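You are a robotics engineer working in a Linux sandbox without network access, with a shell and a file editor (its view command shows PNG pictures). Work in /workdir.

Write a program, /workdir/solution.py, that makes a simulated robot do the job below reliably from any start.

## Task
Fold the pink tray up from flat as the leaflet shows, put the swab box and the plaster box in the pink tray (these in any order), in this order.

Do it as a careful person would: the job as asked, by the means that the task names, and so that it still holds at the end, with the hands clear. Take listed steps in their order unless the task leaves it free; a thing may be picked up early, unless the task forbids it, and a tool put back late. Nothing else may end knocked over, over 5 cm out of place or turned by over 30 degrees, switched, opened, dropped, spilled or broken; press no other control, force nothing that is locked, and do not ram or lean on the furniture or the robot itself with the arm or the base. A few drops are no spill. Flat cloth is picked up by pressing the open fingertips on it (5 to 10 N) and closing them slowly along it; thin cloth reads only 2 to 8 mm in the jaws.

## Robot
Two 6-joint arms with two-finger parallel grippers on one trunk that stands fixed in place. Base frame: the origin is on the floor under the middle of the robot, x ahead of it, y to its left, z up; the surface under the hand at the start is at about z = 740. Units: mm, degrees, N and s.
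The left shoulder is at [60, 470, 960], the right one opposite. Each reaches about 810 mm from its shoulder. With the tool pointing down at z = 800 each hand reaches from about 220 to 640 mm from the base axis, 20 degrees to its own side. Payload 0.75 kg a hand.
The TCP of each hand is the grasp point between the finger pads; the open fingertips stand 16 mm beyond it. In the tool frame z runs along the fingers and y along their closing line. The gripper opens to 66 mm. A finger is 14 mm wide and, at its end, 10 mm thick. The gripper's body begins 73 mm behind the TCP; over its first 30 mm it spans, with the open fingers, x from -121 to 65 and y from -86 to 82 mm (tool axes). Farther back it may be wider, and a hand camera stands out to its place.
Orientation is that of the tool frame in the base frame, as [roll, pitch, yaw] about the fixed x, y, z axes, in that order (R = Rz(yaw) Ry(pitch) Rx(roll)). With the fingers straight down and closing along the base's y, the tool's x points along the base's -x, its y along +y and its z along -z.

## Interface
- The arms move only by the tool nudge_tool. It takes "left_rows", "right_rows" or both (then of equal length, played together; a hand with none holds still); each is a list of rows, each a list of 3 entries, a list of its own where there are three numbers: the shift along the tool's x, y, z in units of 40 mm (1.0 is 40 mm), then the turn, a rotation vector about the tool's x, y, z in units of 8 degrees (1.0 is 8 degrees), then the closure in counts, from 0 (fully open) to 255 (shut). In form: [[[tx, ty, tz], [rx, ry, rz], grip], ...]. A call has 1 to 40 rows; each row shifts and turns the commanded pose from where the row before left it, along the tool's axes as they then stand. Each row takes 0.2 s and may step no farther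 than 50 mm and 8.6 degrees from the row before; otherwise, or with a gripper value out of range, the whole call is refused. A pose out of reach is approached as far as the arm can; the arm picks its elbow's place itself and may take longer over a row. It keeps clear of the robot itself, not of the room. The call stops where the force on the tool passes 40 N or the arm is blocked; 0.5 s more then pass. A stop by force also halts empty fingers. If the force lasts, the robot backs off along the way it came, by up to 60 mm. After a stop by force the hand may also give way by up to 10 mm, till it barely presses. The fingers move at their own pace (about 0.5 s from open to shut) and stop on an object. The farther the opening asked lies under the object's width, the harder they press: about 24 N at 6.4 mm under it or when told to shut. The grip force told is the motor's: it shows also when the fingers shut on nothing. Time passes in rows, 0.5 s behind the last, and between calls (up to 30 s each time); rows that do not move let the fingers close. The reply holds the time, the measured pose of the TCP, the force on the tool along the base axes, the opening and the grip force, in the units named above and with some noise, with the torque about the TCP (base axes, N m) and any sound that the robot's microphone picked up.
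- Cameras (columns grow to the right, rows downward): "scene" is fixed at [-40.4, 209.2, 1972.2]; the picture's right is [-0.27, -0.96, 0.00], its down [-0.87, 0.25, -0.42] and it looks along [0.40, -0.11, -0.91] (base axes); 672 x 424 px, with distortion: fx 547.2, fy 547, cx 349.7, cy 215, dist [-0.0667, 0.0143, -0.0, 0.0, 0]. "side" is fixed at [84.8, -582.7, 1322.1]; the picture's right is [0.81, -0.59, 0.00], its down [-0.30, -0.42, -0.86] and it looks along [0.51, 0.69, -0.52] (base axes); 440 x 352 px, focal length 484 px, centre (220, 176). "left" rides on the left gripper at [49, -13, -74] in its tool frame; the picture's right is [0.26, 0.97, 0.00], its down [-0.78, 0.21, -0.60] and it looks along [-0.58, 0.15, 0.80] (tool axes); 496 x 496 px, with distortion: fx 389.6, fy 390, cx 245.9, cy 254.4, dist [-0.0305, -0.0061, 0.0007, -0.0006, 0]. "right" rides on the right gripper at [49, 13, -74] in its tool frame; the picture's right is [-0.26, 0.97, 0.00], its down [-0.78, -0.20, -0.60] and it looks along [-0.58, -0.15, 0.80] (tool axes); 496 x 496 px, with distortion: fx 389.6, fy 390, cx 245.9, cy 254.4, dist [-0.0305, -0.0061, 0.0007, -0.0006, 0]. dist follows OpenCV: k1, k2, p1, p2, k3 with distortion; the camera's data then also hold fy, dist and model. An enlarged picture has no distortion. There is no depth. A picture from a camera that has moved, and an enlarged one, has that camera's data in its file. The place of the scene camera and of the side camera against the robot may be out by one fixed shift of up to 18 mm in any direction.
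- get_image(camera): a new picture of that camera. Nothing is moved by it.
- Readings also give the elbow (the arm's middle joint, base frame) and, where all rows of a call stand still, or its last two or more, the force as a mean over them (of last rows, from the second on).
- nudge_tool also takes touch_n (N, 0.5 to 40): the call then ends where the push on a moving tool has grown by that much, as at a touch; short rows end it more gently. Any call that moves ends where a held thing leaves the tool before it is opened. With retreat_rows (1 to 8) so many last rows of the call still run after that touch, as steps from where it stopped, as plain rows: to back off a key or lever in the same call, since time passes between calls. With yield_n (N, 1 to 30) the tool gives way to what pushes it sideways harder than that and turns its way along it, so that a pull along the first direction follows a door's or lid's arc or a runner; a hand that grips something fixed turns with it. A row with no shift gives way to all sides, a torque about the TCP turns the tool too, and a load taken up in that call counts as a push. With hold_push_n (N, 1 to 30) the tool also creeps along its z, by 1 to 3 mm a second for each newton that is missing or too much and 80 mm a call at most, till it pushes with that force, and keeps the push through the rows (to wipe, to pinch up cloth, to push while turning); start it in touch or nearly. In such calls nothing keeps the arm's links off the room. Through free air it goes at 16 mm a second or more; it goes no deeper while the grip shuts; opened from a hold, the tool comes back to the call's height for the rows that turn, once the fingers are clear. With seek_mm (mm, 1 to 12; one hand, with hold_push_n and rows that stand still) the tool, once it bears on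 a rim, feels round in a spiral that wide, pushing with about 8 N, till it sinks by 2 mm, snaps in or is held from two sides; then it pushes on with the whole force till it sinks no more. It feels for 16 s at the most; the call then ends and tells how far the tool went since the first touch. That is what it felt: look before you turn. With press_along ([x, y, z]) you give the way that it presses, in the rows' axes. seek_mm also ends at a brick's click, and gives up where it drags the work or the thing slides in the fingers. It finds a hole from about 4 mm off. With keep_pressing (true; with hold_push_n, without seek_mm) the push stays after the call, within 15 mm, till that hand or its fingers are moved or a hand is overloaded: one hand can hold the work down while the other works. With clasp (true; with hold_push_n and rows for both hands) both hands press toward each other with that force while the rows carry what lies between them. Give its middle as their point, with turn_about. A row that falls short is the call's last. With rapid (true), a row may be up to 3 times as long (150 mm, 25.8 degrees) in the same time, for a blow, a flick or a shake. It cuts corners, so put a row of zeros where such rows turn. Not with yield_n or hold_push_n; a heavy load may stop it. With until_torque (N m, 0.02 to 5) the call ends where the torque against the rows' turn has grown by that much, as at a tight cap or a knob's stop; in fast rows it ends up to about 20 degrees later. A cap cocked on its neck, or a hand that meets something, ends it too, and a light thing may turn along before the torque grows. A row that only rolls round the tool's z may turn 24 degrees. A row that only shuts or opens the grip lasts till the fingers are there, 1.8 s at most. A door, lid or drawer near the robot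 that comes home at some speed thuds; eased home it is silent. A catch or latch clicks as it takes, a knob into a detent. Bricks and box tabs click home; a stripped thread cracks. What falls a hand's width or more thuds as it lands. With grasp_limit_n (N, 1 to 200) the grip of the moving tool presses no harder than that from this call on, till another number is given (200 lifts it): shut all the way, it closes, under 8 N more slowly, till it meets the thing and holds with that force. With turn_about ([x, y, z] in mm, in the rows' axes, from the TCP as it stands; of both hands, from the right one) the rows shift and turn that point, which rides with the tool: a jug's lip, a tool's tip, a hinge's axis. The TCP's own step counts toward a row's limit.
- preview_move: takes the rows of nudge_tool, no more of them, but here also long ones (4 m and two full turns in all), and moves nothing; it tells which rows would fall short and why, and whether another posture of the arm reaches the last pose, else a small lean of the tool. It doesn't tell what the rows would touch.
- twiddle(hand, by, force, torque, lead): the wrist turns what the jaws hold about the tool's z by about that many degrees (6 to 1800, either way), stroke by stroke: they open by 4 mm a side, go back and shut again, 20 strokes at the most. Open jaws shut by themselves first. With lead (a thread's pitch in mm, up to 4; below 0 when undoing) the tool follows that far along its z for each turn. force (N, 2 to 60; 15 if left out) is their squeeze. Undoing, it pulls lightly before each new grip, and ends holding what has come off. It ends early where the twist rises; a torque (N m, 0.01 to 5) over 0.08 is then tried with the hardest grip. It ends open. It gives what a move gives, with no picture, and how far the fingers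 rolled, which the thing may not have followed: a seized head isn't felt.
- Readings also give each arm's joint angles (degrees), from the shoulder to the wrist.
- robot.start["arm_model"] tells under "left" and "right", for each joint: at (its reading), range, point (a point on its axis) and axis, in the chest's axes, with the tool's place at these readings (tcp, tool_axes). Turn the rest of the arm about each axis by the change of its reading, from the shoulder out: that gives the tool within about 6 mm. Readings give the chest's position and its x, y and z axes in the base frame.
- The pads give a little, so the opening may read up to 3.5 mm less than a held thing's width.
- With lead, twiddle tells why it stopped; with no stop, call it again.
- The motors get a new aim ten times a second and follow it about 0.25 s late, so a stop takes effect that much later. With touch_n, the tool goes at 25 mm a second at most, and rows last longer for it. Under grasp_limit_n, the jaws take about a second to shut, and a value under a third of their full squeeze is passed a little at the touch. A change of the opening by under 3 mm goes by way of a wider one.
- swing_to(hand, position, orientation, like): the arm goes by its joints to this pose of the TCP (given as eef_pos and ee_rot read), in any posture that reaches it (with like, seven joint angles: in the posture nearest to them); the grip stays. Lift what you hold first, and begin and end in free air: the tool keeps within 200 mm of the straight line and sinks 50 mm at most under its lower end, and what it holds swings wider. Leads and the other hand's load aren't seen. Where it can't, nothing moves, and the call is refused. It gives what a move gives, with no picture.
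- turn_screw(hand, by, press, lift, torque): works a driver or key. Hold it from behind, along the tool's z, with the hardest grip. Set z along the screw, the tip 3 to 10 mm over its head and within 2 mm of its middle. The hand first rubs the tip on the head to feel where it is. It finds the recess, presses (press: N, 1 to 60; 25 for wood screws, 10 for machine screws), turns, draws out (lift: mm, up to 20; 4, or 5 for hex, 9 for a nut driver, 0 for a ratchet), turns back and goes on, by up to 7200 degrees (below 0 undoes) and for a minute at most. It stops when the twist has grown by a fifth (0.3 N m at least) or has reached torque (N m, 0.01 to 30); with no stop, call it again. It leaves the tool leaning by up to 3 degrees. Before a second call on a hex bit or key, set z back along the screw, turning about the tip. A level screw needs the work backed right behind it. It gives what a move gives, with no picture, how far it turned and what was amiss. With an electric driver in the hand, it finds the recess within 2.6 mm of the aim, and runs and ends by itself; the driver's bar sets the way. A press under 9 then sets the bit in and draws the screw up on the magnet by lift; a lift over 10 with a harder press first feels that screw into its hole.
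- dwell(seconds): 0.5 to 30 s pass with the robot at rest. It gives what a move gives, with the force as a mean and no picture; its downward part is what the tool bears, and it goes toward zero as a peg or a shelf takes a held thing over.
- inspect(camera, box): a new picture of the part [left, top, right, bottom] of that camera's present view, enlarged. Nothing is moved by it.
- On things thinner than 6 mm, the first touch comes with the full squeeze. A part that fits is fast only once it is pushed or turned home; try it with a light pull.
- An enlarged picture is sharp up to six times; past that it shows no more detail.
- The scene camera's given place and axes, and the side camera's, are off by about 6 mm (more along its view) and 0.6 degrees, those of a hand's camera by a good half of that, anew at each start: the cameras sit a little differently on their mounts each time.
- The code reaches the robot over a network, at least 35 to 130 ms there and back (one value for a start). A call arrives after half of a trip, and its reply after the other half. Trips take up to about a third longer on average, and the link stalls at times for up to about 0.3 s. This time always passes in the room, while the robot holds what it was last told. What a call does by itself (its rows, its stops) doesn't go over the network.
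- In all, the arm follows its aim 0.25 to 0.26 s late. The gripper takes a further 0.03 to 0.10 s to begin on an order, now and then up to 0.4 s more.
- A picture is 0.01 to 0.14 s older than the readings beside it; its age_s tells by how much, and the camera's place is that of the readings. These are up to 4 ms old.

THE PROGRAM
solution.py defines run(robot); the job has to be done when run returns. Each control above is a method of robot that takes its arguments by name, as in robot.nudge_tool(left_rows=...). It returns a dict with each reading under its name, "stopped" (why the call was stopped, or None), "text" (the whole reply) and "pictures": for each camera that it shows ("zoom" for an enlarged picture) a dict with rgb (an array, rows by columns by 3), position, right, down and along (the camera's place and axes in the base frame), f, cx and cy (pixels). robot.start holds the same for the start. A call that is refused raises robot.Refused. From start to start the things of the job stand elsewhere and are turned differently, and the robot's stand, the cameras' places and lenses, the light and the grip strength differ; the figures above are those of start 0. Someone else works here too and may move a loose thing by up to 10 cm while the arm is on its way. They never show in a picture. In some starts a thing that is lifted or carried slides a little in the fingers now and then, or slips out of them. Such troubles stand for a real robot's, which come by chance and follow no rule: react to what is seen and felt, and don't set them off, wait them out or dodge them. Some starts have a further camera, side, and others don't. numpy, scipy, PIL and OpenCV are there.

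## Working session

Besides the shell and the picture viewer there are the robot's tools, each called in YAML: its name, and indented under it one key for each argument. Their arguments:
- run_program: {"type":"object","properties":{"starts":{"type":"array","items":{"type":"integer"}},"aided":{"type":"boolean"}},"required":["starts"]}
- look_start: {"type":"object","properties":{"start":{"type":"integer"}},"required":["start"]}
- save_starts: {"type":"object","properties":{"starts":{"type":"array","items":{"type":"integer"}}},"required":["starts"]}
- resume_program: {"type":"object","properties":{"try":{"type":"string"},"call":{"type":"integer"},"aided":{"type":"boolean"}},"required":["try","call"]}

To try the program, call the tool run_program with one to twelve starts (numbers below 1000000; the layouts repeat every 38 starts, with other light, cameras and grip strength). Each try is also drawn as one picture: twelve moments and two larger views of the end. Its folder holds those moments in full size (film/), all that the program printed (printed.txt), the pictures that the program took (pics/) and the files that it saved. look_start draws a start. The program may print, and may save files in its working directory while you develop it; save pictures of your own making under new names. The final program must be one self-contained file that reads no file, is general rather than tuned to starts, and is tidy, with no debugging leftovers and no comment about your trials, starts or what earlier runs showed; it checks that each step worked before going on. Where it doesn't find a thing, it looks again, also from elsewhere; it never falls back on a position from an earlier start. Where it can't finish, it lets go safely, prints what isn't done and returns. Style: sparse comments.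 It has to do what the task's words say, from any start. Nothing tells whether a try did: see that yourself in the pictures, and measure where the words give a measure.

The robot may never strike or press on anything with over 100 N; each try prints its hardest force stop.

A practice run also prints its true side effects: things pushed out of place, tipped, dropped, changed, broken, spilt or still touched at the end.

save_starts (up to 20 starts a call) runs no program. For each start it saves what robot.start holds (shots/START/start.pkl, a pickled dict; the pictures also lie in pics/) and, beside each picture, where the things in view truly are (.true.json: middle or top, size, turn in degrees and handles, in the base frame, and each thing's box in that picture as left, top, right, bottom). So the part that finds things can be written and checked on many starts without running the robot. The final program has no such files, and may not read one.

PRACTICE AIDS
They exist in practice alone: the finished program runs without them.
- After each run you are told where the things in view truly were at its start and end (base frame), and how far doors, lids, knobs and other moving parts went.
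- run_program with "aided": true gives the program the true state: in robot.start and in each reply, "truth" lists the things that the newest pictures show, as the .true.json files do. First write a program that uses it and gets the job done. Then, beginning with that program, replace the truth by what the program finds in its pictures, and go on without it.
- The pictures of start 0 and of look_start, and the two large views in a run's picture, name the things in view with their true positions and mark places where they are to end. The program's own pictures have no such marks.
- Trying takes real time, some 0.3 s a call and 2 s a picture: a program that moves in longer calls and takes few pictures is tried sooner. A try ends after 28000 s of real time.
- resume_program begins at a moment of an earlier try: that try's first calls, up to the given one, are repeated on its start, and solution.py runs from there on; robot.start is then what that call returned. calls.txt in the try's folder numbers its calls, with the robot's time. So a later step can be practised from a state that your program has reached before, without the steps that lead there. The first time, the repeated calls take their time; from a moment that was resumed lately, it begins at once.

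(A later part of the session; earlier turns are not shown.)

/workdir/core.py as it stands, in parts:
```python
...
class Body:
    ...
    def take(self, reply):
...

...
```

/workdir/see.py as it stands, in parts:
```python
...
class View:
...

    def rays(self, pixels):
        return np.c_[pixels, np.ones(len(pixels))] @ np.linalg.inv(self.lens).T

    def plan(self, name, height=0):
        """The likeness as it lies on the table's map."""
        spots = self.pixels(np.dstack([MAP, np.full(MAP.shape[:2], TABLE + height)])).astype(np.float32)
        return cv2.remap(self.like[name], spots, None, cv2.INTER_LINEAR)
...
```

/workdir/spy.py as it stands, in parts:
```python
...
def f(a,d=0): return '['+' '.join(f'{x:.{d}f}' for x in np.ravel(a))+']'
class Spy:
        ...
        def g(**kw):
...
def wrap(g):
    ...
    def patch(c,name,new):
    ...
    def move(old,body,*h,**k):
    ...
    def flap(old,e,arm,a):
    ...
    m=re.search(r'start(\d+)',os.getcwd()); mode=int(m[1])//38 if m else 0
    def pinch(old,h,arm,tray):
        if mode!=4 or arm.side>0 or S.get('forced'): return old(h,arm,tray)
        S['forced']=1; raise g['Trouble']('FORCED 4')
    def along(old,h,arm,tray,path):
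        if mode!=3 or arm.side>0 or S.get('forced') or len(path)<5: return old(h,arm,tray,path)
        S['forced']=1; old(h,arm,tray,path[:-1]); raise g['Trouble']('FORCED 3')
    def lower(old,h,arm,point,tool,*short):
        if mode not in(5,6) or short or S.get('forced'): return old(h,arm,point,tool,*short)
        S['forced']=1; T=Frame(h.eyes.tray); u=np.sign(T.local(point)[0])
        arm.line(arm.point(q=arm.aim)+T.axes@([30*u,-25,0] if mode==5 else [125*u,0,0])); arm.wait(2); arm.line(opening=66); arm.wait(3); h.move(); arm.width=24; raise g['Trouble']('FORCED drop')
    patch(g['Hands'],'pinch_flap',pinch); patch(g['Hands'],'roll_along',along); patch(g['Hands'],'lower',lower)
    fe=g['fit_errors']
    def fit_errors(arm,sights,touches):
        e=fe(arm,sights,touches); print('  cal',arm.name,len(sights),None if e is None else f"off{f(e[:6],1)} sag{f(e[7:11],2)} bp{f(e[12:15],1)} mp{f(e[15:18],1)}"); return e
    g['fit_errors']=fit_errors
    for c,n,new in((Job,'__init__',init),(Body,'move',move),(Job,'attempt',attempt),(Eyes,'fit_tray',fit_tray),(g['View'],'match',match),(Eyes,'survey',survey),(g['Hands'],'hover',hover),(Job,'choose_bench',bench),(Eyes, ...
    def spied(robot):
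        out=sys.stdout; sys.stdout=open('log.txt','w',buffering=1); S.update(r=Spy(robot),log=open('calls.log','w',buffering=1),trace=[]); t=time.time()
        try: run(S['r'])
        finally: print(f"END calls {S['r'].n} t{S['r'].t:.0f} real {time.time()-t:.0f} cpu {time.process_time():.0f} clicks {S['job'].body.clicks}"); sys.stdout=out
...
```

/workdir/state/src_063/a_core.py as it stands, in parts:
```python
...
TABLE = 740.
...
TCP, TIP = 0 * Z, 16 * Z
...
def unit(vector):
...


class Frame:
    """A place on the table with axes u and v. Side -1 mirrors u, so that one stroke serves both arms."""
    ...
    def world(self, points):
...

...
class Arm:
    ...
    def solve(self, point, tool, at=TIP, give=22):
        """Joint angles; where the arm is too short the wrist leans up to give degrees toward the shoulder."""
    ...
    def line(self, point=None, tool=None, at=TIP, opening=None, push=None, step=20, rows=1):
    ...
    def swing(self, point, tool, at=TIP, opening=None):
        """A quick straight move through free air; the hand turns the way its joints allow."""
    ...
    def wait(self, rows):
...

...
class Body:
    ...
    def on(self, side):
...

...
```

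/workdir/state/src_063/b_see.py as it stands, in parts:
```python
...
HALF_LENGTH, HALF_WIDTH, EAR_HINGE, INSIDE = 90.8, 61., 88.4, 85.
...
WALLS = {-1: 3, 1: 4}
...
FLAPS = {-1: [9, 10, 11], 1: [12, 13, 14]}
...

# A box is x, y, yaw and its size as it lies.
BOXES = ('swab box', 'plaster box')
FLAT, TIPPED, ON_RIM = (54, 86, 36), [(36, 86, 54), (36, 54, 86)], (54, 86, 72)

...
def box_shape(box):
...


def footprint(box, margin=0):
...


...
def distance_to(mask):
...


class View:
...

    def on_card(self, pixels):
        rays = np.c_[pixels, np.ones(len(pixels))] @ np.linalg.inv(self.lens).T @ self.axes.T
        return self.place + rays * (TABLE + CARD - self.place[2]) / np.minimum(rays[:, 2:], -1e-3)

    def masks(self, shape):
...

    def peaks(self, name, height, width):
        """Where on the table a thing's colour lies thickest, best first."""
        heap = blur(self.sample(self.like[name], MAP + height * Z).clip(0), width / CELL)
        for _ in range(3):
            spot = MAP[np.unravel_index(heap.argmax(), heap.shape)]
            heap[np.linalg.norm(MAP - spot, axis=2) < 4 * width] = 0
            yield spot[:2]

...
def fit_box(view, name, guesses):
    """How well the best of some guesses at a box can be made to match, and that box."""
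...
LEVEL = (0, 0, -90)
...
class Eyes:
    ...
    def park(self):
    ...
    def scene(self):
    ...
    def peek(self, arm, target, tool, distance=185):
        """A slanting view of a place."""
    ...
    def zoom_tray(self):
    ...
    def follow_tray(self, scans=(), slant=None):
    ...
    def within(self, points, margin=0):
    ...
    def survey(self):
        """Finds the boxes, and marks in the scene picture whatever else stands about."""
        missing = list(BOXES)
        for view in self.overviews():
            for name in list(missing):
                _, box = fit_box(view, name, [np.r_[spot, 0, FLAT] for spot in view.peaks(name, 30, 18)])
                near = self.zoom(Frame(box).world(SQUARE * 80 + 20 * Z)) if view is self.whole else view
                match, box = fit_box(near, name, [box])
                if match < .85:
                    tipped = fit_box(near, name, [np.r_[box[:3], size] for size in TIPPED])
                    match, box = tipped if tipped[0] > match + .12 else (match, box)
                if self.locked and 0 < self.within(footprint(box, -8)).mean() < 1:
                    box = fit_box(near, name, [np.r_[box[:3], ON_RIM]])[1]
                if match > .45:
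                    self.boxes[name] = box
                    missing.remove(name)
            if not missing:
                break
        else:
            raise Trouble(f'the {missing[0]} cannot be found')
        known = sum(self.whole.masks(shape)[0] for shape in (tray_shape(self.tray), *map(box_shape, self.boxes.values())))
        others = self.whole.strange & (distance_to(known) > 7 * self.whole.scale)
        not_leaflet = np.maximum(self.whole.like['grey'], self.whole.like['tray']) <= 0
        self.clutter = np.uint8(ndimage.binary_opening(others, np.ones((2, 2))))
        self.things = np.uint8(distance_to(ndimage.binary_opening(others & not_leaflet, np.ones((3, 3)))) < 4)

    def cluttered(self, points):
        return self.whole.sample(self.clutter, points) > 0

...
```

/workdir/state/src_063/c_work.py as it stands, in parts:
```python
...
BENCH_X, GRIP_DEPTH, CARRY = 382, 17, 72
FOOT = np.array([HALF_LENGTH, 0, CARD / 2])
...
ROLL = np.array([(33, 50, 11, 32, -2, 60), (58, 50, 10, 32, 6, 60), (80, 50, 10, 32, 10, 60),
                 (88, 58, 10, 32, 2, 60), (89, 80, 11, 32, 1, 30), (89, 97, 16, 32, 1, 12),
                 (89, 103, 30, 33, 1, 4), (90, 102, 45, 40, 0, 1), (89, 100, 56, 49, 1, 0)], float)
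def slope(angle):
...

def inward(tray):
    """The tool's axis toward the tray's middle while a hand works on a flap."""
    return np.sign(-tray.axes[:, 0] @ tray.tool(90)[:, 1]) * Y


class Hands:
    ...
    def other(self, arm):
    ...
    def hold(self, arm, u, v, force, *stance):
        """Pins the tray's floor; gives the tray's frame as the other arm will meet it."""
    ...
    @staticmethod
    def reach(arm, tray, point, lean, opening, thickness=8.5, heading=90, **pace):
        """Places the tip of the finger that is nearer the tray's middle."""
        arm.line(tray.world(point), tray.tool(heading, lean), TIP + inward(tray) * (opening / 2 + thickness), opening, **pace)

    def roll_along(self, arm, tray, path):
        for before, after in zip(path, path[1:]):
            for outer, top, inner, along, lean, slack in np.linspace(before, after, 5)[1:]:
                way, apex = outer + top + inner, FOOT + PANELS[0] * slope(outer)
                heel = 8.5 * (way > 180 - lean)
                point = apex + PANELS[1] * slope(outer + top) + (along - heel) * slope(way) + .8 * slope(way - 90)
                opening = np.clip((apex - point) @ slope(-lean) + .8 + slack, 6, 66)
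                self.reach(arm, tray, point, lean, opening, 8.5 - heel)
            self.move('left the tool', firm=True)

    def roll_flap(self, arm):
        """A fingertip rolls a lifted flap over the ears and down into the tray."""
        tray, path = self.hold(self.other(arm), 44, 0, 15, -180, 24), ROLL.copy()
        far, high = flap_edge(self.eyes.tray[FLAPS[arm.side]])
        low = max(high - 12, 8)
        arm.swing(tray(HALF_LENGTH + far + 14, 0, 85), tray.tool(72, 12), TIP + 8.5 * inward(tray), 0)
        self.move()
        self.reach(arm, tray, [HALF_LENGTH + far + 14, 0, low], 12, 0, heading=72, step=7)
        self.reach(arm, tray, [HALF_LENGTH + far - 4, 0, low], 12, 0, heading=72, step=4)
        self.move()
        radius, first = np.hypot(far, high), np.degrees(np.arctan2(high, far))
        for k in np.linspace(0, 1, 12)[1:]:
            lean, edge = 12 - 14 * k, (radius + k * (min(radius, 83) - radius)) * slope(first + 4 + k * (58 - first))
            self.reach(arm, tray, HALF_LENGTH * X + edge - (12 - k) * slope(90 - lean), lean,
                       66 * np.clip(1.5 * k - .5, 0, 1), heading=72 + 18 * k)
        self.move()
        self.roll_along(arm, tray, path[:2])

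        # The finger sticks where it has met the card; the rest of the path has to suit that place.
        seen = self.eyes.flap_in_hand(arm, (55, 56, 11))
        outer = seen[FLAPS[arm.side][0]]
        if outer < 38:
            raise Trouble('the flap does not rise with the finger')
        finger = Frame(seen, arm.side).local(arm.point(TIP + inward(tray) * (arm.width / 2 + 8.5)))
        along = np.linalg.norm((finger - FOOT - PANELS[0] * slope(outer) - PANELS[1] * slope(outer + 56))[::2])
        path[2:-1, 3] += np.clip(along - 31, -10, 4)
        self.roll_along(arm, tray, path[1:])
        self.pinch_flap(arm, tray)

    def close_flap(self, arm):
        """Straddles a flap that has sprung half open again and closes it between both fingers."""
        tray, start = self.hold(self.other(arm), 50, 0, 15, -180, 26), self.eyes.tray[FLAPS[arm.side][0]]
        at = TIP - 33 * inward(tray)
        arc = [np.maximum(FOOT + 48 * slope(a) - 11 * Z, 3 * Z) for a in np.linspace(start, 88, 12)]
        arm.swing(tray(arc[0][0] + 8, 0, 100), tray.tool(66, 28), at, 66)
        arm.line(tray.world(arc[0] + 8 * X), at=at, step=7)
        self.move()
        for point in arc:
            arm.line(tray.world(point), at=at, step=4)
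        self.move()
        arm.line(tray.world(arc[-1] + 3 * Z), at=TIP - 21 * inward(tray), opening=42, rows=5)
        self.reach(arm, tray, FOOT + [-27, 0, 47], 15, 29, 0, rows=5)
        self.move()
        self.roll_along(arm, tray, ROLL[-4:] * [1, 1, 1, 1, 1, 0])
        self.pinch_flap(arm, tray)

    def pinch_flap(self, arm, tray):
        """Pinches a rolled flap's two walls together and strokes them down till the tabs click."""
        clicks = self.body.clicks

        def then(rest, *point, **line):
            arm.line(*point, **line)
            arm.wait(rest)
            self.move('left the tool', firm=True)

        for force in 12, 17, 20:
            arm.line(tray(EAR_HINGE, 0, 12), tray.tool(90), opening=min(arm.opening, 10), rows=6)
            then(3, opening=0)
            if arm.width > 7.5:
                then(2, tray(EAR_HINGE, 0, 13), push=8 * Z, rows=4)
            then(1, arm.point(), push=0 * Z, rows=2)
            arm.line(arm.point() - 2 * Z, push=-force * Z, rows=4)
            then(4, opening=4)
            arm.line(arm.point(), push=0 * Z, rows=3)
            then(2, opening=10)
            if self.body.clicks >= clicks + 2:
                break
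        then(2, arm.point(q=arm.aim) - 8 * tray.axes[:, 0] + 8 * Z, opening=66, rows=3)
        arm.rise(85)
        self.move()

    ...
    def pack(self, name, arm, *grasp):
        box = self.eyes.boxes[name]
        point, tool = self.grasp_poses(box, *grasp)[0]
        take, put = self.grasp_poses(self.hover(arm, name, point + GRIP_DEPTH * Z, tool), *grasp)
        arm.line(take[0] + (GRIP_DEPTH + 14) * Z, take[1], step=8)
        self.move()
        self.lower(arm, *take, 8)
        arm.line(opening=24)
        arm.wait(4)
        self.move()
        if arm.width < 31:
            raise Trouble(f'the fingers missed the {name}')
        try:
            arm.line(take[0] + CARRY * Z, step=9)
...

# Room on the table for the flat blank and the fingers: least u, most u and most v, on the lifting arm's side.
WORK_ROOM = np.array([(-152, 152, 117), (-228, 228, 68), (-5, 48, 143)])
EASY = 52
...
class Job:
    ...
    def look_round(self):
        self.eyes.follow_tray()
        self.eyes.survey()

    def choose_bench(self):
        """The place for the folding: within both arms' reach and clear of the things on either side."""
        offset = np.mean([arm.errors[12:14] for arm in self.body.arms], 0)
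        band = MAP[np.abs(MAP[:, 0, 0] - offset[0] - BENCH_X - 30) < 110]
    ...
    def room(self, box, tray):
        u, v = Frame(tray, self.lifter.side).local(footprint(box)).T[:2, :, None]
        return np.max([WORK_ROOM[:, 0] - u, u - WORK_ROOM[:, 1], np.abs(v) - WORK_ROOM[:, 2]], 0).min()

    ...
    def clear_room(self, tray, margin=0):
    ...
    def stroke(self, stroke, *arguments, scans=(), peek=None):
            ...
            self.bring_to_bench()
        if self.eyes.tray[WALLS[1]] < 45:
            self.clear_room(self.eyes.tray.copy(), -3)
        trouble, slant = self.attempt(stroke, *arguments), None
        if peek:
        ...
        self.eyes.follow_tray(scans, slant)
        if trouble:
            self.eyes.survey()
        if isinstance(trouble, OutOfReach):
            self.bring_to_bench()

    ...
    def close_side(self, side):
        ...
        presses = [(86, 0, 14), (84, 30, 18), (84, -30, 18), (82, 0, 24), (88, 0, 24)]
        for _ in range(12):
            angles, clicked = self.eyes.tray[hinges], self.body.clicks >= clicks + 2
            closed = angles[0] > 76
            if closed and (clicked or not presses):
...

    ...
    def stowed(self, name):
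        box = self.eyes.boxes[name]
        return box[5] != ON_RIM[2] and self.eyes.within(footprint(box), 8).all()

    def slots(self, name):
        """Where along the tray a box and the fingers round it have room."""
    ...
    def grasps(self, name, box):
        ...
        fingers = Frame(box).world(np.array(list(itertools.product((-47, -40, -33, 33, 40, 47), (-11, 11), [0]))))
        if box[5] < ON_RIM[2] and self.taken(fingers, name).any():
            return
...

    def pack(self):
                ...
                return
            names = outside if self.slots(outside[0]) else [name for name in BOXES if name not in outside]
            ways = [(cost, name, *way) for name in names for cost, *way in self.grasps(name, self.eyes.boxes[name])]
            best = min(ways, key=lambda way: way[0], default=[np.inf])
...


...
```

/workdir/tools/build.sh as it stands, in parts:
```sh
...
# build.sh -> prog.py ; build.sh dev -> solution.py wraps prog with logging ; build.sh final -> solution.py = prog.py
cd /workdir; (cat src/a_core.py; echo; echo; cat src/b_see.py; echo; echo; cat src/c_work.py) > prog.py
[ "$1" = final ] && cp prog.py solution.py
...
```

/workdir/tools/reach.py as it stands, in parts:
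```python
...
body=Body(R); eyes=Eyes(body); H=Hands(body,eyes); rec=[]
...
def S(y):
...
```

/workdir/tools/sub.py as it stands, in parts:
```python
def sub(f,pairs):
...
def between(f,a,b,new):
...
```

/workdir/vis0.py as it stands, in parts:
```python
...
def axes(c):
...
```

```bash
cd /workdir && cat > /tmp/e1.py <<'E'
import sys; sys.path.insert(0,'tools')
from sub import sub, between
C='src/c_work.py'; B='src/b_see.py'
sub(C,[
('''def inward(tray):
    """The tool's axis toward the tray's middle while a hand works on a flap."""
    return np.sign(-tray.axes[:, 0] @ tray.tool(90)[:, 1]) * Y''',
'''def inward(tray, heading):
    """The tool's axis toward the tray's middle while a hand works on a flap."""
    return np.sign(-tray.axes[:, 0] @ tray.tool(heading)[:, 1]) * Y'''),
('''    def reach(arm, tray, point, lean, opening, thickness=8.5, heading=90, **pace):
        """Places the tip of the finger that is nearer the tray's middle."""
        arm.line(tray.world(point), tray.tool(heading, lean), TIP + inward(tray) * (opening / 2 + thickness), opening, **pace)

    def roll_along(self, arm, tray, path):''',
'''    def reach(arm, tray, point, heading, lean, opening, thickness=8.5, **pace):
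        """Places the tip of the finger that is nearer the tray's middle."""
        at = TIP + inward(tray, heading) * (opening / 2 + thickness)
        arm.line(tray.world(point), tray.tool(heading, lean), at, opening, **pace)

    def roll_along(self, arm, tray, heading, path):'''),
('self.reach(arm, tray, point, lean, opening, 8.5 - heel)','self.reach(arm, tray, point, heading, lean, opening, 8.5 - heel)'),
('TIP + 8.5 * inward(tray), 0)','TIP + 8.5 * inward(tray, 72), 0)'),
('low], 12, 0, heading=72, step=7)','low], 72, 12, 0, step=7)'),
('low], 12, 0, heading=72, step=4)','low], 72, 12, 0, step=4)'),
('''slope(90 - lean), lean,
                       66 * np.clip(1.5 * k - .5, 0, 1), heading=72 + 18 * k)''','''slope(90 - lean), 72 + 18 * k, lean,
                       66 * np.clip(1.5 * k - .5, 0, 1))'''),
('self.roll_along(arm, tray, path[:2])','self.roll_along(arm, tray, 90, path[:2])'),
('TIP + inward(tray) * (arm.width / 2 + 8.5)','TIP + inward(tray, 90) * (arm.width / 2 + 8.5)'),
('''        self.roll_along(arm, tray, path[1:])
        self.pinch_flap(arm, tray)''','''        self.roll_along(arm, tray, 90, path[1:])
        self.pinch_flap(arm, tray, 90)'''),
('def pinch_flap(self, arm, tray):','def pinch_flap(self, arm, tray, heading):'),
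('arm.line(tray(EAR_HINGE, 0, 12), tray.tool(90),','arm.line(tray(EAR_HINGE, 0, 12), tray.tool(heading),'),
('''        arm.line(take[0] + (GRIP_DEPTH + 14) * Z, take[1], step=8)
        self.move()
''','''        for height in 32, 14:
            arm.line(take[0] + (GRIP_DEPTH + height) * Z, take[1], step=6)
            arm.wait(1)
            self.move()
'''),
('''# Room on the table for the flat blank and the fingers: least u, most u and most v, on the lifting arm's side.
WORK_ROOM = np.array([(-152, 152, 117), (-228, 228, 68), (-5, 48, 143)])''',
'''# Room on the table (least u, most u, most v) for the blank, its flaps and the finger that lifts the back wall.
WORK_ROOM = np.array([(-152, 152, 117), (-228, 228, 68), (-5, 58, 157)])'''),
('''        return np.max([WORK_ROOM[:, 0] - u, u - WORK_ROOM[:, 1], np.abs(v) - WORK_ROOM[:, 2]], 0).min()''',
'''        least, most, depth = WORK_ROOM[:3 if self.eyes.tray[WALLS[1]] < 19 else 2].T
        return np.max([least - u, u - most, np.abs(v) - depth], 0).min()'''),
('''        if self.eyes.tray[WALLS[1]] < 45:
            self.clear_room(self.eyes.tray.copy(), -3)
''','''        self.clear_room(self.eyes.tray.copy(), -3 if self.eyes.tray[WALLS[1]] < 45 else -12)
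'''),
('''        if trouble:
            self.eyes.survey()
        if isinstance''','''        if trouble or self.eyes.boxes_moved():
            self.eyes.survey()
        if isinstance'''),
('''        return box[5] != ON_RIM[2] and self.eyes.within(footprint(box), 8).all()''',
'''        return box[5] < PERCHED and self.eyes.within(footprint(box), 8).all()'''),
('if box[5] < ON_RIM[2] and self.taken','if box[5] < PERCHED and self.taken'),
('''            names = outside if self.slots(outside[0]) else [name for name in BOXES if name not in outside]
''','''            names = [name for name in outside if self.eyes.boxes[name][5] == PERCHED] or outside
            if not self.slots(names[0]):
                names = [name for name in BOXES if name not in outside]
'''),
])
between(C,'    def close_flap(self, arm):','    def pinch_flap(','''    def close_flap(self, arm):
        """Straddles a flap that has sprung half open again and closes it between both fingers."""
        tray, start = self.hold(self.other(arm), 50, 0, 15, -180, 26), self.eyes.tray[FLAPS[arm.side][0]]
        pad, tool = -inward(tray, -90) / 2, tray.tool(-90, 8)
        arc = [np.maximum(FOOT + 48 * slope(a) - 11 * Z, 3 * Z) for a in np.linspace(start, 88, 12)]
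        arm.swing(tray(arc[0][0] + 8, 0, 100), tool, TIP + 66 * pad, 66)
        arm.line(tray.world(arc[0] + 8 * X), at=TIP + 66 * pad, step=7)
        self.move()
        for point in arc:
            arm.line(tray.world(point), at=TIP + 66 * pad, step=4)
        self.move()
        arm.line(tray.world(arc[-1] + 4 * Z), tray.tool(-90, 42), TIP + 66 * pad)
        arm.line(tray.world(arc[-1] + 4 * Z), at=TIP + 36 * pad, opening=36, rows=5)
        self.reach(arm, tray, FOOT + [-27, 0, 47], -90, 15, 29, 0)
        self.move()
        self.roll_along(arm, tray, -90, ROLL[-4:] * [1, 1, 1, 1, 1, 0])
        self.pinch_flap(arm, tray, -90)

''')
sub(B,[
('''# A box is x, y, yaw and its size as it lies.''','''# A box is x, y, yaw and its size as it lies; one that is perched on a wall of the tray counts as a tall one.'''),
('FLAT, TIPPED, ON_RIM = (54, 86, 36), [(36, 86, 54), (36, 54, 86)], (54, 86, 72)','FLAT, TIPPED, PERCHED = (54, 86, 36), [(36, 86, 54), (36, 54, 86)], 70'),
('''    def on_card(self, pixels):
        rays = np.c_[pixels, np.ones(len(pixels))] @ np.linalg.inv(self.lens).T @ self.axes.T
''','''    def rays(self, pixels):
        return np.c_[pixels, np.ones(len(pixels))] @ np.linalg.inv(self.lens).T @ self.axes.T

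    def on_card(self, pixels):
        rays = self.rays(pixels)
'''),
('''    def peaks(self, name, height, width):''','''    def bearing(self, name, box):
        """The direction of the middle of a box's colour, or None."""
        near = distance_to(self.masks(box_shape(box))[0]) < 35 * self.scale
        spots = np.argwhere(ndimage.binary_opening(near & (self.like[name] > .3), iterations=2))
        return unit(self.rays([spots.mean(0)[::-1]])[0]) if len(spots) > 900 * self.scale ** 2 else None

    def peaks(self, name, height, width):'''),
('''                if self.locked and 0 < self.within(footprint(box, -8)).mean() < 1:
                    box = fit_box(near, name, [np.r_[box[:3], ON_RIM]])[1]
''',''),
('''    def cluttered(self, points):''','''    def boxes_moved(self):
        view = self.scene()
        fits = [(*fit_box(view, name, [box]), box) for name, box in self.boxes.items()]
        return any(match < .4 or np.abs(seen - box)[:2].max() > 6 for match, seen, box in fits)

    def middles(self, names):
        """Where in space the boxes at the tray are, from the scene camera and a hand's slanting view."""
        tray = Frame(self.tray)
        arm = self.body.on(self.whole.place[1] - tray.origin[1])
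        slant = self.peek(arm, tray(0, 0, 40), Frame(LEVEL, arm.side).tool(-15), 240)
        self.park()
        views = slant, self.zoom_tray()
        for name in names:
            rays = [view.bearing(name, self.boxes[name]) for view in views]
            if all(ray is not None for ray in rays):
                across = [np.eye(3) - np.outer(ray, ray) for ray in rays]
                yield name, np.linalg.solve(sum(across), sum(a @ view.place for a, view in zip(across, views)))

    def find_perched(self):
        names = [name for name, box in self.boxes.items() if self.within(footprint(box, -4)).any()]
        for name, middle in self.middles(names) if names else ():
            box = self.boxes[name]
            if middle[2] > TABLE + max(46, box[5] - 2):
                self.boxes[name] = np.r_[middle[:2], box[2:5], PERCHED]

    def cluttered(self, points):'''),
])
sub(C,[('''        self.eyes.follow_tray()
        self.eyes.survey()

    def choose''','''        self.eyes.follow_tray()
        self.eyes.survey()
        if self.eyes.tray[3:].min() > 45:
            self.eyes.find_perched()

    def choose''')])
sub('spy.py',[
('''def pinch(old,h,arm,tray):
        if mode!=4 or arm.side>0 or S.get('forced'): return old(h,arm,tray)''','''def pinch(old,h,arm,tray,hd):
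        if mode!=4 or arm.side>0 or S.get('forced'): return old(h,arm,tray,hd)'''),
('''def along(old,h,arm,tray,path):
        if mode!=3 or arm.side>0 or S.get('forced') or len(path)<5: return old(h,arm,tray,path)
        S['forced']=1; old(h,arm,tray,path[:-1])''','''def along(old,h,arm,tray,hd,path):
        if mode!=3 or arm.side>0 or S.get('forced') or len(path)<5: return old(h,arm,tray,hd,path)
        S['forced']=1; old(h,arm,tray,hd,path[:-1])'''),
('''    fe=g['fit_errors']''','''    def middles(old,e,names):
        for n,m in old(e,names): print('    middle',n,f(m-[0,0,740]),'true',f(S['r'].box(n)),'fit',f(e.boxes[n])); yield n,m
    def moved(old,e):
        m=old(e)
        if m: print('    MOVED',{k:round(v,2) for k,v in S['ms'].items()})
        return m
    patch(Eyes,'middles',middles); patch(Eyes,'boxes_moved',moved)
    fe=g['fit_errors']'''),
])
E
cat tools/sub.py; python3 /tmp/e1.py && tools/build.sh dev && python3 tools/reach.py open roll; cat tools/sim.py
```

```text
def sub(f,pairs):
    s=open(f).read()
    for a,b in pairs:
        assert s.count(a)==1,(s.count(a),a)
        s=s.replace(a,b)
    open(f,'w').write(s)
def between(f,a,b,new):
    s=open(f).read(); i=s.index(a); j=s.index(b,i); open(f,'w').write(s[:i]+new+s[j:])
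roll-1 -100:2 -70:5 -10:16 10:19 70:10 100:4
open-1 -100:2 -70:5 -10:16 10:19 70:12 100:6
roll1 -100:4 -70:10 -10:19 10:16 70:5 100:2
open1 -100:6 -70:12 -10:19 10:16 70:5 100:2
"""mock robot with drawn pictures and scripted folding: checks code paths, reach and clearances. sim.py N [N..]"""
import sys,os,pickle,runpy; sys.path[:0]=['/workdir','/workdir/tools']
import cv2; cv2.setNumThreads(1)
import prog,spy,tru
from prog import *
from scipy.spatial import cKDTree
def cloud(side):
    B=[((-25,25),(-65-side,65+side),(-103,-73)),((-121,0),(-27,27),(-130,-73)),((30,65),(-25,25),(-100,-70)),((-30,30),(-40,40),(-200,-100)),((-20,20),(-20-side*1.5,20+side*1.5),(-70,-35))]
    return np.concatenate([np.stack(np.meshgrid(*[np.linspace(*r,max(2,int((r[1]-r[0])/12)+1)) for r in b]),-1).reshape(-1,3) for b in B])
CL,CO=cloud(0),cloud(21)
def gap(P,b,z0=0):
    l=Frame(b).local(P)-[0,0,(b[5]+z0)/2]; return (np.abs(l)-np.r_[b[3:5],b[5]-z0]/2).max(1).min()
class Mock:
    Refused=RuntimeError
    def __init__(s,n):
        s.rng=np.random.default_rng(n); s.start=pickle.load(open(f'/workdir/shots/{n}/start.pkl','rb')); th={}
        for k in(n%38+76,n%38+38,n%38,n): th.update(tru.things(k))
        c,y=tru.frame(th); s.tray=np.r_[c,y,np.zeros(12)]; s.boxes={b:np.r_[th[b]['centre'][:2],th[b]['yaw'],54,86,36] for b in BOXES}
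        P=[t['centre'] for k,t in th.items() if 'pack' in k and t['yaw']>0]
        bx,by=th['sale burst']['centre'][:2] if 'sale burst' in th else (max(P,key=lambda p:p[1])[0]+53,max(P,key=lambda p:p[1])[1]+745) if P else (530,325)
        s.obst={'burst':(np.r_[bx,by,0,4,112,137],40,(200,170,20)),'stand':(np.r_[bx,by,0,30,30,20],0,(90,70,30)),'tile':(np.r_[bx-193,by+27,0,5,36,64],0,(200,200,200)),'pack':(np.r_[bx-53,by-795,4,44,184,72],0,(30,30,30))}
        s.foot=bx+143; s.err=s.rng.normal(0,1,3)*[12,12,8]; s.n=0; s.held={}
        s.P={h:Arm(h,s.start).read_pose for h in('left','right')}; s.now=dict(s.P); s.r={k:v for k,v in s.start.items() if k!='pictures'}; s.eff={h:Arm(h,s.start).q for h in s.P}
        s.mount={h:((s.start['pictures'][h]['position']-s.P[h][0])@s.P[h][1],s.P[h][1].T@np.stack([s.start['pictures'][h][k] for k in('right','down','along')],1)) for h in s.P}
        s.worst={}; s.name=''; s.heard=''
    def truth(s):
        T=[dict(name='pink tray',centre=[*s.tray[:2],741],yaw=s.tray[2],tilt=0)]+[dict(name='pink tray '+n,now=a) for n,a in zip(spy.N,s.tray[3:])]
        return T+[dict(name=n,centre=[*b[:2],758],yaw=b[2],tilt=0) for n,b in s.boxes.items()]
    def near(s,what,d):
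        if d<s.worst.get(what,(999,))[0]: s.worst[what]=(d,s.name,s.n)
    def nudge_tool(s,**k):
        if len(k)==1 and s.name and s.rng.random()<.02:
            o='left' if 'right_rows' in k else 'right'; s.P=dict(s.now); s.n+=1; return dict(s.r,stopped=f'stopped in row 1 ({o} hand): the force on the tool passed its limit at 40 N',text='stopped')
        s.n+=1; r=dict(s.r); r['text']=s.heard; s.heard=''; n=max(len(k.get(h+'_rows',[])) for h in s.P); assert 1<=n<=40; r['time']=r['time']+.2*n+.6
        for i in range(n):
            C={}
            for h in s.P:
                sh=np.array([60,470 if h=='left' else -470,960.]); w=r[h+'_width']
                if h+'_rows' in k:
                    t,o,g=k[h+'_rows'][i]; p,R=s.P[h]; assert np.linalg.norm(t)<=1.25 and np.linalg.norm(o)<=1.075; s.P[h]=(p+R@np.array(t)*40,R@turn(np.array(o)*8)); w=66*(1-g/255)
                    c=joints_for(s.P[h][0]-sh,s.P[h][1]); s.eff[h]=np.clip(s.eff[h],c-PLAY-DRAG,c+PLAY+DRAG)
                p,R=chain(s.eff[h])[2:]; p=p+sh; tip=p+R@corner(R); floor=741.6; T=Frame(s.tray).local(tip); side=1 if T[0]>0 else -1
                if w<3 and abs(abs(T[0])-88)<14 and abs(T[1])<60 and s.tray[FLAPS[side]].sum()>200: floor=788
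                for name,b in s.boxes.items():
                    l=Frame(b).local(p+R@TIP)
                    if (abs(l[:2])<b[3:5]/2).all() and h not in s.held:
                        if w<3 and l[2]>15: floor=776
                        elif w<53<r[h+'_width'] and l[2]<30: s.held[h]=name
                if h in s.held:
                    s.boxes[s.held[h]][:3]=*(p+R@TIP)[:2],np.degrees(np.arctan2(R[1,1],R[0,1]))
                    if w>55: del s.held[h]
                    w=max(w,53.5)
                f=max(0,floor-tip[2]); p=p+f*Z; s.now[h]=p,R; r[h+'_width']=w
                r[h+'_eef_pos']=p; r[h+'_ee_rot']=Rotation.from_matrix(R).as_euler('xyz',degrees=True); r[h+'_contact_force']=f*1.6*Z; r[h+'_ft_torque']=0*Z; C[h]=P=p+(CO if w>30 else CL)@R.T
                s.near('plate',np.maximum(P[:,0]-160,P[:,2]-833).min()); s.near('leaflet',((s.foot+(P[:,2]-740)*.727-P[:,0])*.81).min())
                for o,(b,z0,_) in s.obst.items(): s.near(o,gap(P,b,z0))
                for b in s.boxes.values():
                    if s.name not in('pack','slide_box'): s.near('box',gap(np.r_[P,p+np.array([(x,y*(w/2+8.5+(16-z)*.25),z) for x in(-7,7) for y in SIGNS for z in(16,0,-16)])@R.T],b))
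                if s.name in('pack','slide_box') and s.tray[3]>45: s.near('tray',gap(P[:-60],np.r_[s.tray[:3],182,122,48]))
            s.near('hands',cKDTree(C['left']).query(C['right'],distance_upper_bound=80)[0].min())
        r['truth']=s.truth(); s.r=r; return r
    def draw(s,c,size,place):
        im=np.full((*size,3),45,np.uint8); A=np.stack([c[k] for k in('right','down','along')],1)
        def px(P):
            d=(np.array(P,float)-place)@A; o=[]
            for a,b in zip(d,np.roll(d,-1,0)):
                if a[2]>20: o.append(a)
                if (a[2]>20)!=(b[2]>20): o.append(a+(b-a)*(20-a[2])/(b[2]-a[2]))
            d=np.array(o).reshape(-1,3); return np.round((d[:,:2]/d[:,2:]*c['f']+[c['cx'],c['cy']]).clip(-2e4,2e4)*16).astype(np.int32)
        def fill(P,col):
            q=px(P)
            if len(q): cv2.fillPoly(im,[q],col,cv2.LINE_AA,4)
        fill([(s.foot-423,-900,740),(s.foot-423,900,740),(900,900,740),(900,-900,740)],(125,100,66)); fill([(s.foot,-300,740),(s.foot,300,740),(s.foot+193,300,1005),(s.foot+193,-300,1005)],(170,170,170))
        for b,z0,col in s.obst.values():
            for F in box_shape(b)[0]: fill(np.maximum(F,[-1e3,-1e3,740+z0]),col)
        faces,cuts=tray_shape(s.tray)
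        for F in faces: fill(F+.8*Z,(150,107,111))
        for u,v in itertools.product(SIGNS,SIGNS):
            if s.tray[FLAPS[u]].sum()<10: fill(Frame(s.tray).world(np.c_[SLOT*[u,v],[1.6]*5]),(125,100,66))
        for F in cuts:
            if F[0,2]>760:
                q=px(F)
                if len(q): cv2.polylines(im,[q[:len(F)]],False,(80,57,59),1,cv2.LINE_AA,4)
        for (n,b),col in zip(s.boxes.items(),((88,120,92),(165,110,58))):
            for F in box_shape(b)[0]: fill(F,col)
        s.n+=1; return dict(c,rgb=im)
    def get_image(s,camera):
        c={k:v for k,v in s.start['pictures'][camera].items() if k not in('dist','fy')}; size=c['rgb'].shape[:2]; place=c['position']+s.err
        if camera!='scene':
            p,R=s.now[camera]; place=c['position']=p+R@s.mount[camera][0]; c['right'],c['down'],c['along']=(R@s.mount[camera][1]).T
        return dict(text='',stopped=None,truth=s.truth(),pictures={camera:s.draw(c,size,place)})
    def inspect(s,camera,box):
        c={k:v for k,v in s.start['pictures'][camera].items() if k not in('dist','fy')}; H,W=c['rgb'].shape[:2]; k=min(W/(box[2]-box[0]),H/(box[3]-box[1]))
        c.update(f=c['f']*k,cx=(c['cx']-box[0])*k,cy=(c['cy']-box[1])*k)
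        return dict(text='',stopped=None,truth=s.truth(),pictures={'zoom':s.draw(c,(int((box[3]-box[1])*k),int((box[2]-box[0])*k)),c['position']+s.err)})
M=None
def script(name,effect):
    old=getattr(Hands,name)
    def new(h,*a):
        M.name=name; before=h.eyes.tray.copy(); boxes={n:b.copy() for n,b in h.eyes.boxes.items()}
        try: old(h,*a)
        finally: M.name='' if name!='slide_box' else name
        effect(M.tray,before,boxes,*a)
        if name not in('pack','slide_box','drag'): M.tray[0]+=1.2
    new.__name__=name; setattr(Hands,name,new)
def put(a,i,v): a[i]=v
luck=lambda:M.rng.random()<.8
script('drag',lambda t,b,B,goal:put(t,slice(0,3),t[:3]+goal-b[:3]))
script('slide_box',lambda t,b,B,n,arm,tool,goal,*o:put(M.boxes[n],slice(0,2),M.boxes[n][:2]+goal[:2]-B[n][:2]))
script('lift_wall',lambda t,b,B,arm,end,p:luck() and put(t,WALLS[end],33))
script('fold_wall',lambda t,b,B,arm,end:put(t,[WALLS[end],EARS[end,1],EARS[end,-1]],(87,-36,-36)))
script('fold_ear',lambda t,b,B,arm,end,o:put(t,EARS[end,arm.side],90))
script('straighten',lambda *a:0); script('pack',lambda *a:0)
script('lift_flap',lambda t,b,B,arm,p:luck() and put(t,FLAPS[arm.side],(7,14,0)))
script('roll_flap',lambda t,b,B,arm:put(t,FLAPS[arm.side],(51,45,62)))
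script('close_flap',lambda t,b,B,arm:put(t,FLAPS[arm.side],(90,86,94))); script('seat_tabs',lambda *a:setattr(M,'heard','heard: click, click'))
fih=Eyes.flap_in_hand
def fih2(e,arm,a):
    put(M.tray,FLAPS[arm.side],(55,56,11)); return fih(e,arm,a)
Eyes.flap_in_hand=fih2
if __name__=='__main__':
    run=spy.wrap(vars(prog))
    for n in map(int,sys.argv[1:]):
        os.makedirs(f'/tmp/sim/{n}',exist_ok=True); os.chdir(f'/tmp/sim/{n}'); M=Mock(n); run(M); L=open('log.txt').read()
        print(n,*[l[:110] for l in L.split('\n') if l.startswith(('bench','Stopped','END')) or ': ' in l and 'TEXT' not in l],f"slides {L.count('slide_box')} drags {L.count(' drag ')}",*[f'{k} {d:.0f} {w}' for k,(d,w,c) in M.worst.items() if d<{'box':4,'plate':10}.get(k,12)],sep=' | ',flush=True)
```

```bash
cd /workdir && cat > /tmp/e2.py <<'E'
import sys; sys.path.insert(0,'tools')
from sub import sub, between
C='src/c_work.py'
sub(C,[('''        if self.eyes.tray[3:].min() > 45:
            self.eyes.find_perched()
''',''),
('''        for _ in range(12):
            outside = [name''','''        for _ in range(12):
            self.eyes.find_perched()
            outside = [name''')])
E
python3 /tmp/e2.py && tools/build.sh dev && (python3 tools/sim.py 21 24 > /tmp/s1 2>&1 & python3 tools/sim.py 33 26 > /tmp/s2 2>&1; wait; cat /tmp/s1 /tmp/s2; grep -h -E "middle|MOVED" /tmp/sim/{21,24,33,26}/log.txt)
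```

```text
21 | bench [380 -52 -90] right shift [2 -1 -18] | fold_wall: a move was cut short (stopped in row 1 (right hand): the force on the tool passed its limit at 40 N | close_flap: a move was cut short (stopped in row 1 (right hand): the force on the tool passed its limit at 40  | seat_tabs: a move was cut short (stopped in row 1 (left hand): the force on the tool passed its limit at 40 N) | seat_tabs: a move was cut short (stopped in row 1 (left hand): the force on the tool passed its limit at 40 N) | END calls 468 t1049 real 107 cpu 106 clicks 4 | slides 1 drags 1
24 | bench [369 32 -90] left shift [2 1 -13] | close_flap: a move was cut short (stopped in row 1 (right hand): the force on the tool passed its limit at 40  | END calls 435 t1072 real 99 cpu 203 clicks 4 | slides 1 drags 1
33 | bench [378 96 -90] left shift [0 -0 1] | pack: a move was cut short (stopped in row 1 (right hand): the force on the tool passed its limit at 40 N) | END calls 435 t1042 real 101 cpu 99 clicks 4 | slides 1 drags 1 | pack 10 roll_flap | tray 11 pack
26 | bench [402 78 -90] left shift [-1 0 4] | END calls 456 t1086 real 108 cpu 205 clicks 4 | slides 2 drags 1
    middle plaster box [398 -91 18] true [401 -73 758 90 0] fit [398 -91 90 54 86 36]
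    middle swab box [398 -17 19] true [401 2 758 90 0] fit [398 -16 -89 54 86 36]
    middle plaster box [398 -91 18] true [401 -73 758 90 0] fit [398 -91 90 54 86 36]
    middle plaster box [390 -7 18] true [405 -4 758 90 0] fit [390 -8 -89 54 86 36]
    middle swab box [390 69 18] true [405 73 758 90 0] fit [390 69 -90 54 86 36]
    middle plaster box [390 -7 16] true [405 -4 758 90 0] fit [390 -8 -89 54 86 36]
    middle swab box [398 135 18] true [403 128 758 90 0] fit [398 135 -91 54 86 36]
    middle swab box [398 135 18] true [403 128 758 90 0] fit [398 135 -91 54 86 36]
    middle plaster box [398 59 16] true [403 52 758 90 0] fit [399 59 -89 54 86 36]
    middle plaster box [423 40 18] true [402 3 758 90 0] fit [423 40 90 54 86 36]
    middle swab box [422 116 18] true [401 80 758 90 0] fit [421 117 -90 54 86 36]
    middle plaster box [423 40 20] true [402 3 758 90 0] fit [423 40 90 54 86 36]
```

```bash
cd /workdir && cp -r src state/src_064
```

```text
(no output)
```

run_program:
  starts: [21,23,24,25,26,27,35,144,145,184,223,224]
  aided: true

```text
start 21: the program ran to its end; ended at 858 s after 330 calls; force stops 0; side effects: none; picture: runs/064_start21/film.png
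truly, at the start (base frame, mm): pink tray middle [314.0, 29.0, 741.0], turned 85.0 degrees; swab box middle [542.0, -38.0, 758.0], turned 85.0 degrees; pink tray inside top [310.0, 30.0, 742.0], turned 85.0 degrees; plaster box middle [554.0, -221.0, 758.0], turned 5.0 degrees; pink tray left front ear middle [386.0, -93.0, 741.0], turned to 0.0 degrees (shut 90.0, open 0.0); pink tray left inner wall middle [298.0, -136.0, 741.0], turned to 0.0 degrees (shut 90.0, open 0.0); pink tray left wall top middle [301.0, -110.0, 741.0], turned to 0.0 degrees (shut 90.0, open 0.0); black travel pack middle [427.0, -420.0, 776.0], turned 94.0 degrees; pink tray left outer wall middle [303.0, -85.0, 741.0], turned to 0.0 degrees (shut 90.0, open 0.0); pink tray right outer wall middle [325.0, 143.0, 741.0], turned to 0.0 degrees (shut 90.0, open 0.0); pink tray right wall top middle [327.0, 169.0, 741.0], turned to 0.0 degrees (shut 90.0, open 0.0); pink tray right inner wall middle [330.0, 194.0, 741.0], turned to 0.0 degrees (shut 90.0, open 0.0); white travel pack middle [532.0, -420.0, 776.0], turned -87.0 degrees; pink tray right back ear middle [242.0, 152.0, 741.0], turned to 0.0 degrees (shut 90.0, open 0.0); pink tray right front ear middle [408.0, 136.0, 741.0], turned to 0.0 degrees (shut 90.0, open 0.0); sale burst middle [480.0, 325.0, 812.0], turned -90.0 degrees
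truly, at the end (base frame, mm): pink tray middle [399.0, -28.0, 741.0], turned 90.0 degrees; swab box middle [390.0, 4.0, 760.0], turned 91.0 degrees; pink tray inside top [395.0, -28.0, 742.0], turned 90.0 degrees; plaster box middle [399.0, -66.0, 760.0], turned 90.0 degrees; figure seven tile middle [287.0, 419.0, 776.0], turned -90.0 degrees; figure two tile middle [287.0, 352.0, 776.0], turned -90.0 degrees; yellow lane ticket middle [287.0, -502.0, 766.0], turned -90.0 degrees; black travel pack middle [427.0, -420.0, 776.0], turned 94.0 degrees; sale burst middle [480.0, 325.0, 812.0], turned -90.0 degrees; figure rail middle [392.0, 520.0, 759.0], turned -88.0 degrees; black lane ticket middle [287.0, -577.0, 766.0], turned -90.0 degrees; yellow travel pack middle [422.0, -535.0, 776.0], turned -85.0 degrees; white travel pack middle [532.0, -420.0, 776.0], turned -87.0 degrees; sign foot middle [507.0, 520.0, 754.0], turned -90.0 degrees; blue travel pack middle [527.0, -535.0, 776.0], turned -94.0 degrees; pink tray left wall top middle [400.0, -116.0, 788.0], turned to 87.6 degrees (shut 90.0, open 0.0)
truly, parts that move: pink tray left front ear turns from 90 (shut) to 0 (open) degrees: 0 at the start, -72 to 170.2 on the way, 89.5 at the end; pink tray left inner wall turns from 90 (shut) to 0 (open) degrees: 0 at the start, -1.4 to 108.1 on the way, 92 at the end; pink tray left wall top turns from 90 (shut) to 0 (open) degrees: 0 at the start, 0 to 103.8 on the way, 87.6 at the end; pink tray left outer wall turns from 90 (shut) to 0 (open) degrees: 0 at the start, 0 to 90.5 on the way, 89.4 at the end; pink tray right outer wall turns from 90 (shut) to 0 (open) degrees: 0 at the start, 0 to 90.5 on the way, 89.4 at the end; pink tray right wall top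 turns from 90 (shut) to 0 (open) degrees: 0 at the start, 0 to 101.5 on the way, 88.9 at the end; pink tray right inner wall turns from 90 (shut) to 0 (open) degrees: 0 at the start, -0.2 to 108.5 on the way, 91.5 at the end; pink tray right back ear turns from 90 (shut) to 0 (open) degrees: 0 at the start, -74.4 to 165.7 on the way, 89.5 at the end

start 23: the program ran to its end; ended at 1241 s after 438 calls; force stops 0; side effects: none; picture: runs/064_start23/film.png
truly, at the start (base frame, mm): pink tray middle [406.0, 127.0, 741.0], turned -86.0 degrees; swab box middle [553.0, 203.0, 758.0], turned -86.0 degrees; pink tray inside top [410.0, 127.0, 742.0], turned -86.0 degrees; plaster box middle [551.0, 88.0, 758.0], turned -5.0 degrees; pink tray left inner wall middle [393.0, 292.0, 741.0], turned to 0.0 degrees (shut 90.0, open 0.0); pink tray left wall top middle [395.0, 267.0, 741.0], turned to 0.0 degrees (shut 90.0, open 0.0); pink tray left outer wall middle [397.0, 241.0, 741.0], turned to 0.0 degrees (shut 90.0, open 0.0); pink tray left front ear middle [314.0, 236.0, 741.0], turned to 0.0 degrees (shut 90.0, open 0.0); pink tray left back ear middle [480.0, 248.0, 741.0], turned to 0.0 degrees (shut 90.0, open 0.0); pink tray right front ear middle [332.0, 6.0, 741.0], turned to 0.0 degrees (shut 90.0, open 0.0); sale burst middle [479.0, 525.0, 812.0], turned -90.0 degrees; pink tray front wall middle [321.0, 121.0, 741.0], turned to 0.0 degrees (shut 90.0, open 0.0); pink tray right outer wall middle [414.0, 13.0, 741.0], turned to 0.0 degrees (shut 90.0, open 0.0); pink tray right wall top middle [416.0, -13.0, 741.0], turned to 0.0 degrees (shut 90.0, open 0.0); pink tray right inner wall middle [418.0, -38.0, 741.0], turned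 to 0.0 degrees (shut 90.0, open 0.0); pink tray back wall middle [490.0, 134.0, 741.0], turned to -0.0 degrees (shut 90.0, open 0.0)
truly, at the end (base frame, mm): pink tray middle [409.0, 89.0, 741.0], turned -92.0 degrees; swab box middle [411.0, 130.0, 760.0], turned -93.0 degrees; pink tray inside top [413.0, 88.0, 742.0], turned -92.0 degrees; plaster box middle [415.0, 62.0, 760.0], turned 88.0 degrees; black lane ticket middle [287.0, -377.0, 766.0], turned -90.0 degrees; yellow lane ticket middle [287.0, -302.0, 766.0], turned -90.0 degrees; yellow travel pack middle [422.0, -335.0, 776.0], turned -85.0 degrees; figure two tile middle [286.0, 553.0, 776.0], turned -90.0 degrees; sale burst middle [479.0, 525.0, 812.0], turned -90.0 degrees; pink tray left front ear middle [376.0, 178.0, 764.0], turned to 89.5 degrees (shut 90.0, open 0.0); pink tray left wall top middle [412.0, 177.0, 788.0], turned to 87.2 degrees (shut 90.0, open 0.0); black travel pack middle [427.0, -220.0, 776.0], turned 94.0 degrees; pink tray left outer wall middle [412.0, 180.0, 765.0], turned to 89.4 degrees (shut 90.0, open 0.0); pink tray left inner wall middle [412.0, 174.0, 765.0], turned to 91.9 degrees (shut 90.0, open 0.0); blue travel pack middle [527.0, -335.0, 776.0], turned -94.0 degrees; pink tray left back ear middle [447.0, 176.0, 764.0], turned to 89.5 degrees (shut 90.0, open 0.0)
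truly, parts that move: pink tray left inner wall turns from 90 (shut) to 0 (open) degrees: 0 at the start, -1.6 to 107.2 on the way, 91.9 at the end; pink tray left wall top turns from 90 (shut) to 0 (open) degrees: 0 at the start, 0 to 104.4 on the way, 87.2 at the end; pink tray left outer wall turns from 90 (shut) to 0 (open) degrees: 0 at the start, 0 to 90.6 on the way, 89.4 at the end; pink tray left front ear turns from 90 (shut) to 0 (open) degrees: 0 at the start, -74 to 172 on the way, 89.5 at the end; pink tray left back ear turns from 90 (shut) to 0 (open) degrees: 0 at the start, -74.2 to 168.8 on the way, 89.5 at the end; pink tray right front ear turns from 90 (shut) to 0 (open) degrees: 0 at the start, -74 to 166.4 on the way, 89.1 at the end; pink tray front wall turns from 90 (shut) to 0 (open) degrees: 0 at the start, 0 to 162.9 on the way, 87.2 at the end; pink tray right outer wall turns from 90 (shut) to 0 (open) degrees: 0 at the start, -0.1 to 90.6 on the way, 85.2 at the end

start 24: the program ran to its end; ended at 857 s after 315 calls; force stops 0; side effects: none; picture: runs/064_start24/film.png
truly, at the start (base frame, mm): pink tray middle [382.0, 10.0, 741.0], turned -110.0 degrees; swab box middle [553.0, 126.0, 759.0], turned 99.0 degrees; pink tray inside top [386.0, 8.0, 742.0], turned -110.0 degrees; plaster box middle [550.0, -156.0, 758.0], turned 138.0 degrees; black travel pack middle [427.0, -320.0, 776.0], turned 94.0 degrees; pink tray right back ear middle [421.0, -127.0, 741.0], turned to 0.0 degrees (shut 90.0, open 0.0); pink tray right inner wall middle [326.0, -146.0, 741.0], turned to 0.0 degrees (shut 90.0, open 0.0); pink tray right wall top middle [334.0, -122.0, 741.0], turned to 0.0 degrees (shut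 90.0, open 0.0); white travel pack middle [532.0, -320.0, 776.0], turned -87.0 degrees; pink tray right outer wall middle [343.0, -98.0, 741.0], turned to 0.0 degrees (shut 90.0, open 0.0); pink tray left front ear middle [343.0, 146.0, 741.0], turned to 0.0 degrees (shut 90.0, open 0.0); pink tray left inner wall middle [438.0, 165.0, 741.0], turned to 0.0 degrees (shut 90.0, open 0.0); pink tray left wall top middle [430.0, 142.0, 741.0], turned to 0.0 degrees (shut 90.0, open 0.0); pink tray left outer wall middle [421.0, 117.0, 741.0], turned to 0.0 degrees (shut 90.0, open 0.0); pink tray right front ear middle [265.0, -70.0, 741.0], turned to 0.0 degrees (shut 90.0, open 0.0); pink tray back wall middle [462.0, -19.0, 741.0], turned to -0.0 degrees (shut 90.0, open 0.0)
truly, at the end (base frame, mm): pink tray middle [392.0, 48.0, 741.0], turned -94.0 degrees; swab box middle [393.0, 83.0, 760.0], turned 85.0 degrees; pink tray inside top [396.0, 47.0, 742.0], turned -94.0 degrees; plaster box middle [389.0, 9.0, 760.0], turned -94.0 degrees; figure two tile middle [286.0, 453.0, 776.0], turned -90.0 degrees; yellow lane ticket middle [287.0, -402.0, 766.0], turned -90.0 degrees; black lane ticket middle [287.0, -477.0, 766.0], turned -90.0 degrees; sale burst middle [479.0, 425.0, 812.0], turned -90.0 degrees; yellow travel pack middle [422.0, -435.0, 776.0], turned -85.0 degrees; black travel pack middle [427.0, -320.0, 776.0], turned 94.0 degrees; figure rail middle [392.0, 620.0, 759.0], turned -88.0 degrees; blue travel pack middle [527.0, -435.0, 776.0], turned -94.0 degrees; white travel pack middle [532.0, -320.0, 776.0], turned -87.0 degrees; pink tray left front ear middle [363.0, 139.0, 764.0], turned to 89.5 degrees (shut 90.0, open 0.0); pink tray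 left wall top middle [398.0, 136.0, 788.0], turned to 87.6 degrees (shut 90.0, open 0.0); pink tray left outer wall middle [398.0, 139.0, 765.0], turned to 89.4 degrees (shut 90.0, open 0.0)
truly, parts that move: pink tray right back ear turns from 90 (shut) to 0 (open) degrees: 0 at the start, -71.9 to 168.5 on the way, 89.5 at the end; pink tray right inner wall turns from 90 (shut) to 0 (open) degrees: 0 at the start, -1 to 108.3 on the way, 90.3 at the end; pink tray right wall top turns from 90 (shut) to 0 (open) degrees: 0 at the start, 0 to 103.2 on the way, 89.7 at the end; pink tray right outer wall turns from 90 (shut) to 0 (open) degrees: 0 at the start, 0 to 90.5 on the way, 89.4 at the end; pink tray left front ear turns from 90 (shut) to 0 (open) degrees: 0 at the start, -76.1 to 167.1 on the way, 89.5 at the end; pink tray left inner wall turns from 90 (shut) to 0 (open) degrees: 0 at the start, -1.3 to 104.1 on the way, 92.1 at the end; pink tray left wall top turns from 90 (shut) to 0 (open) degrees: 0 at the start, 0 to 103.5 on the way, 87.6 at the end; pink tray left outer wall turns from 90 (shut) to 0 (open) degrees: 0 at the start, 0 to 90.5 on the way, 89.4 at the end

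start 25: the program ran to its end; ended at 985 s after 384 calls; force stops 0; side effects: none; picture: runs/064_start25/film.png
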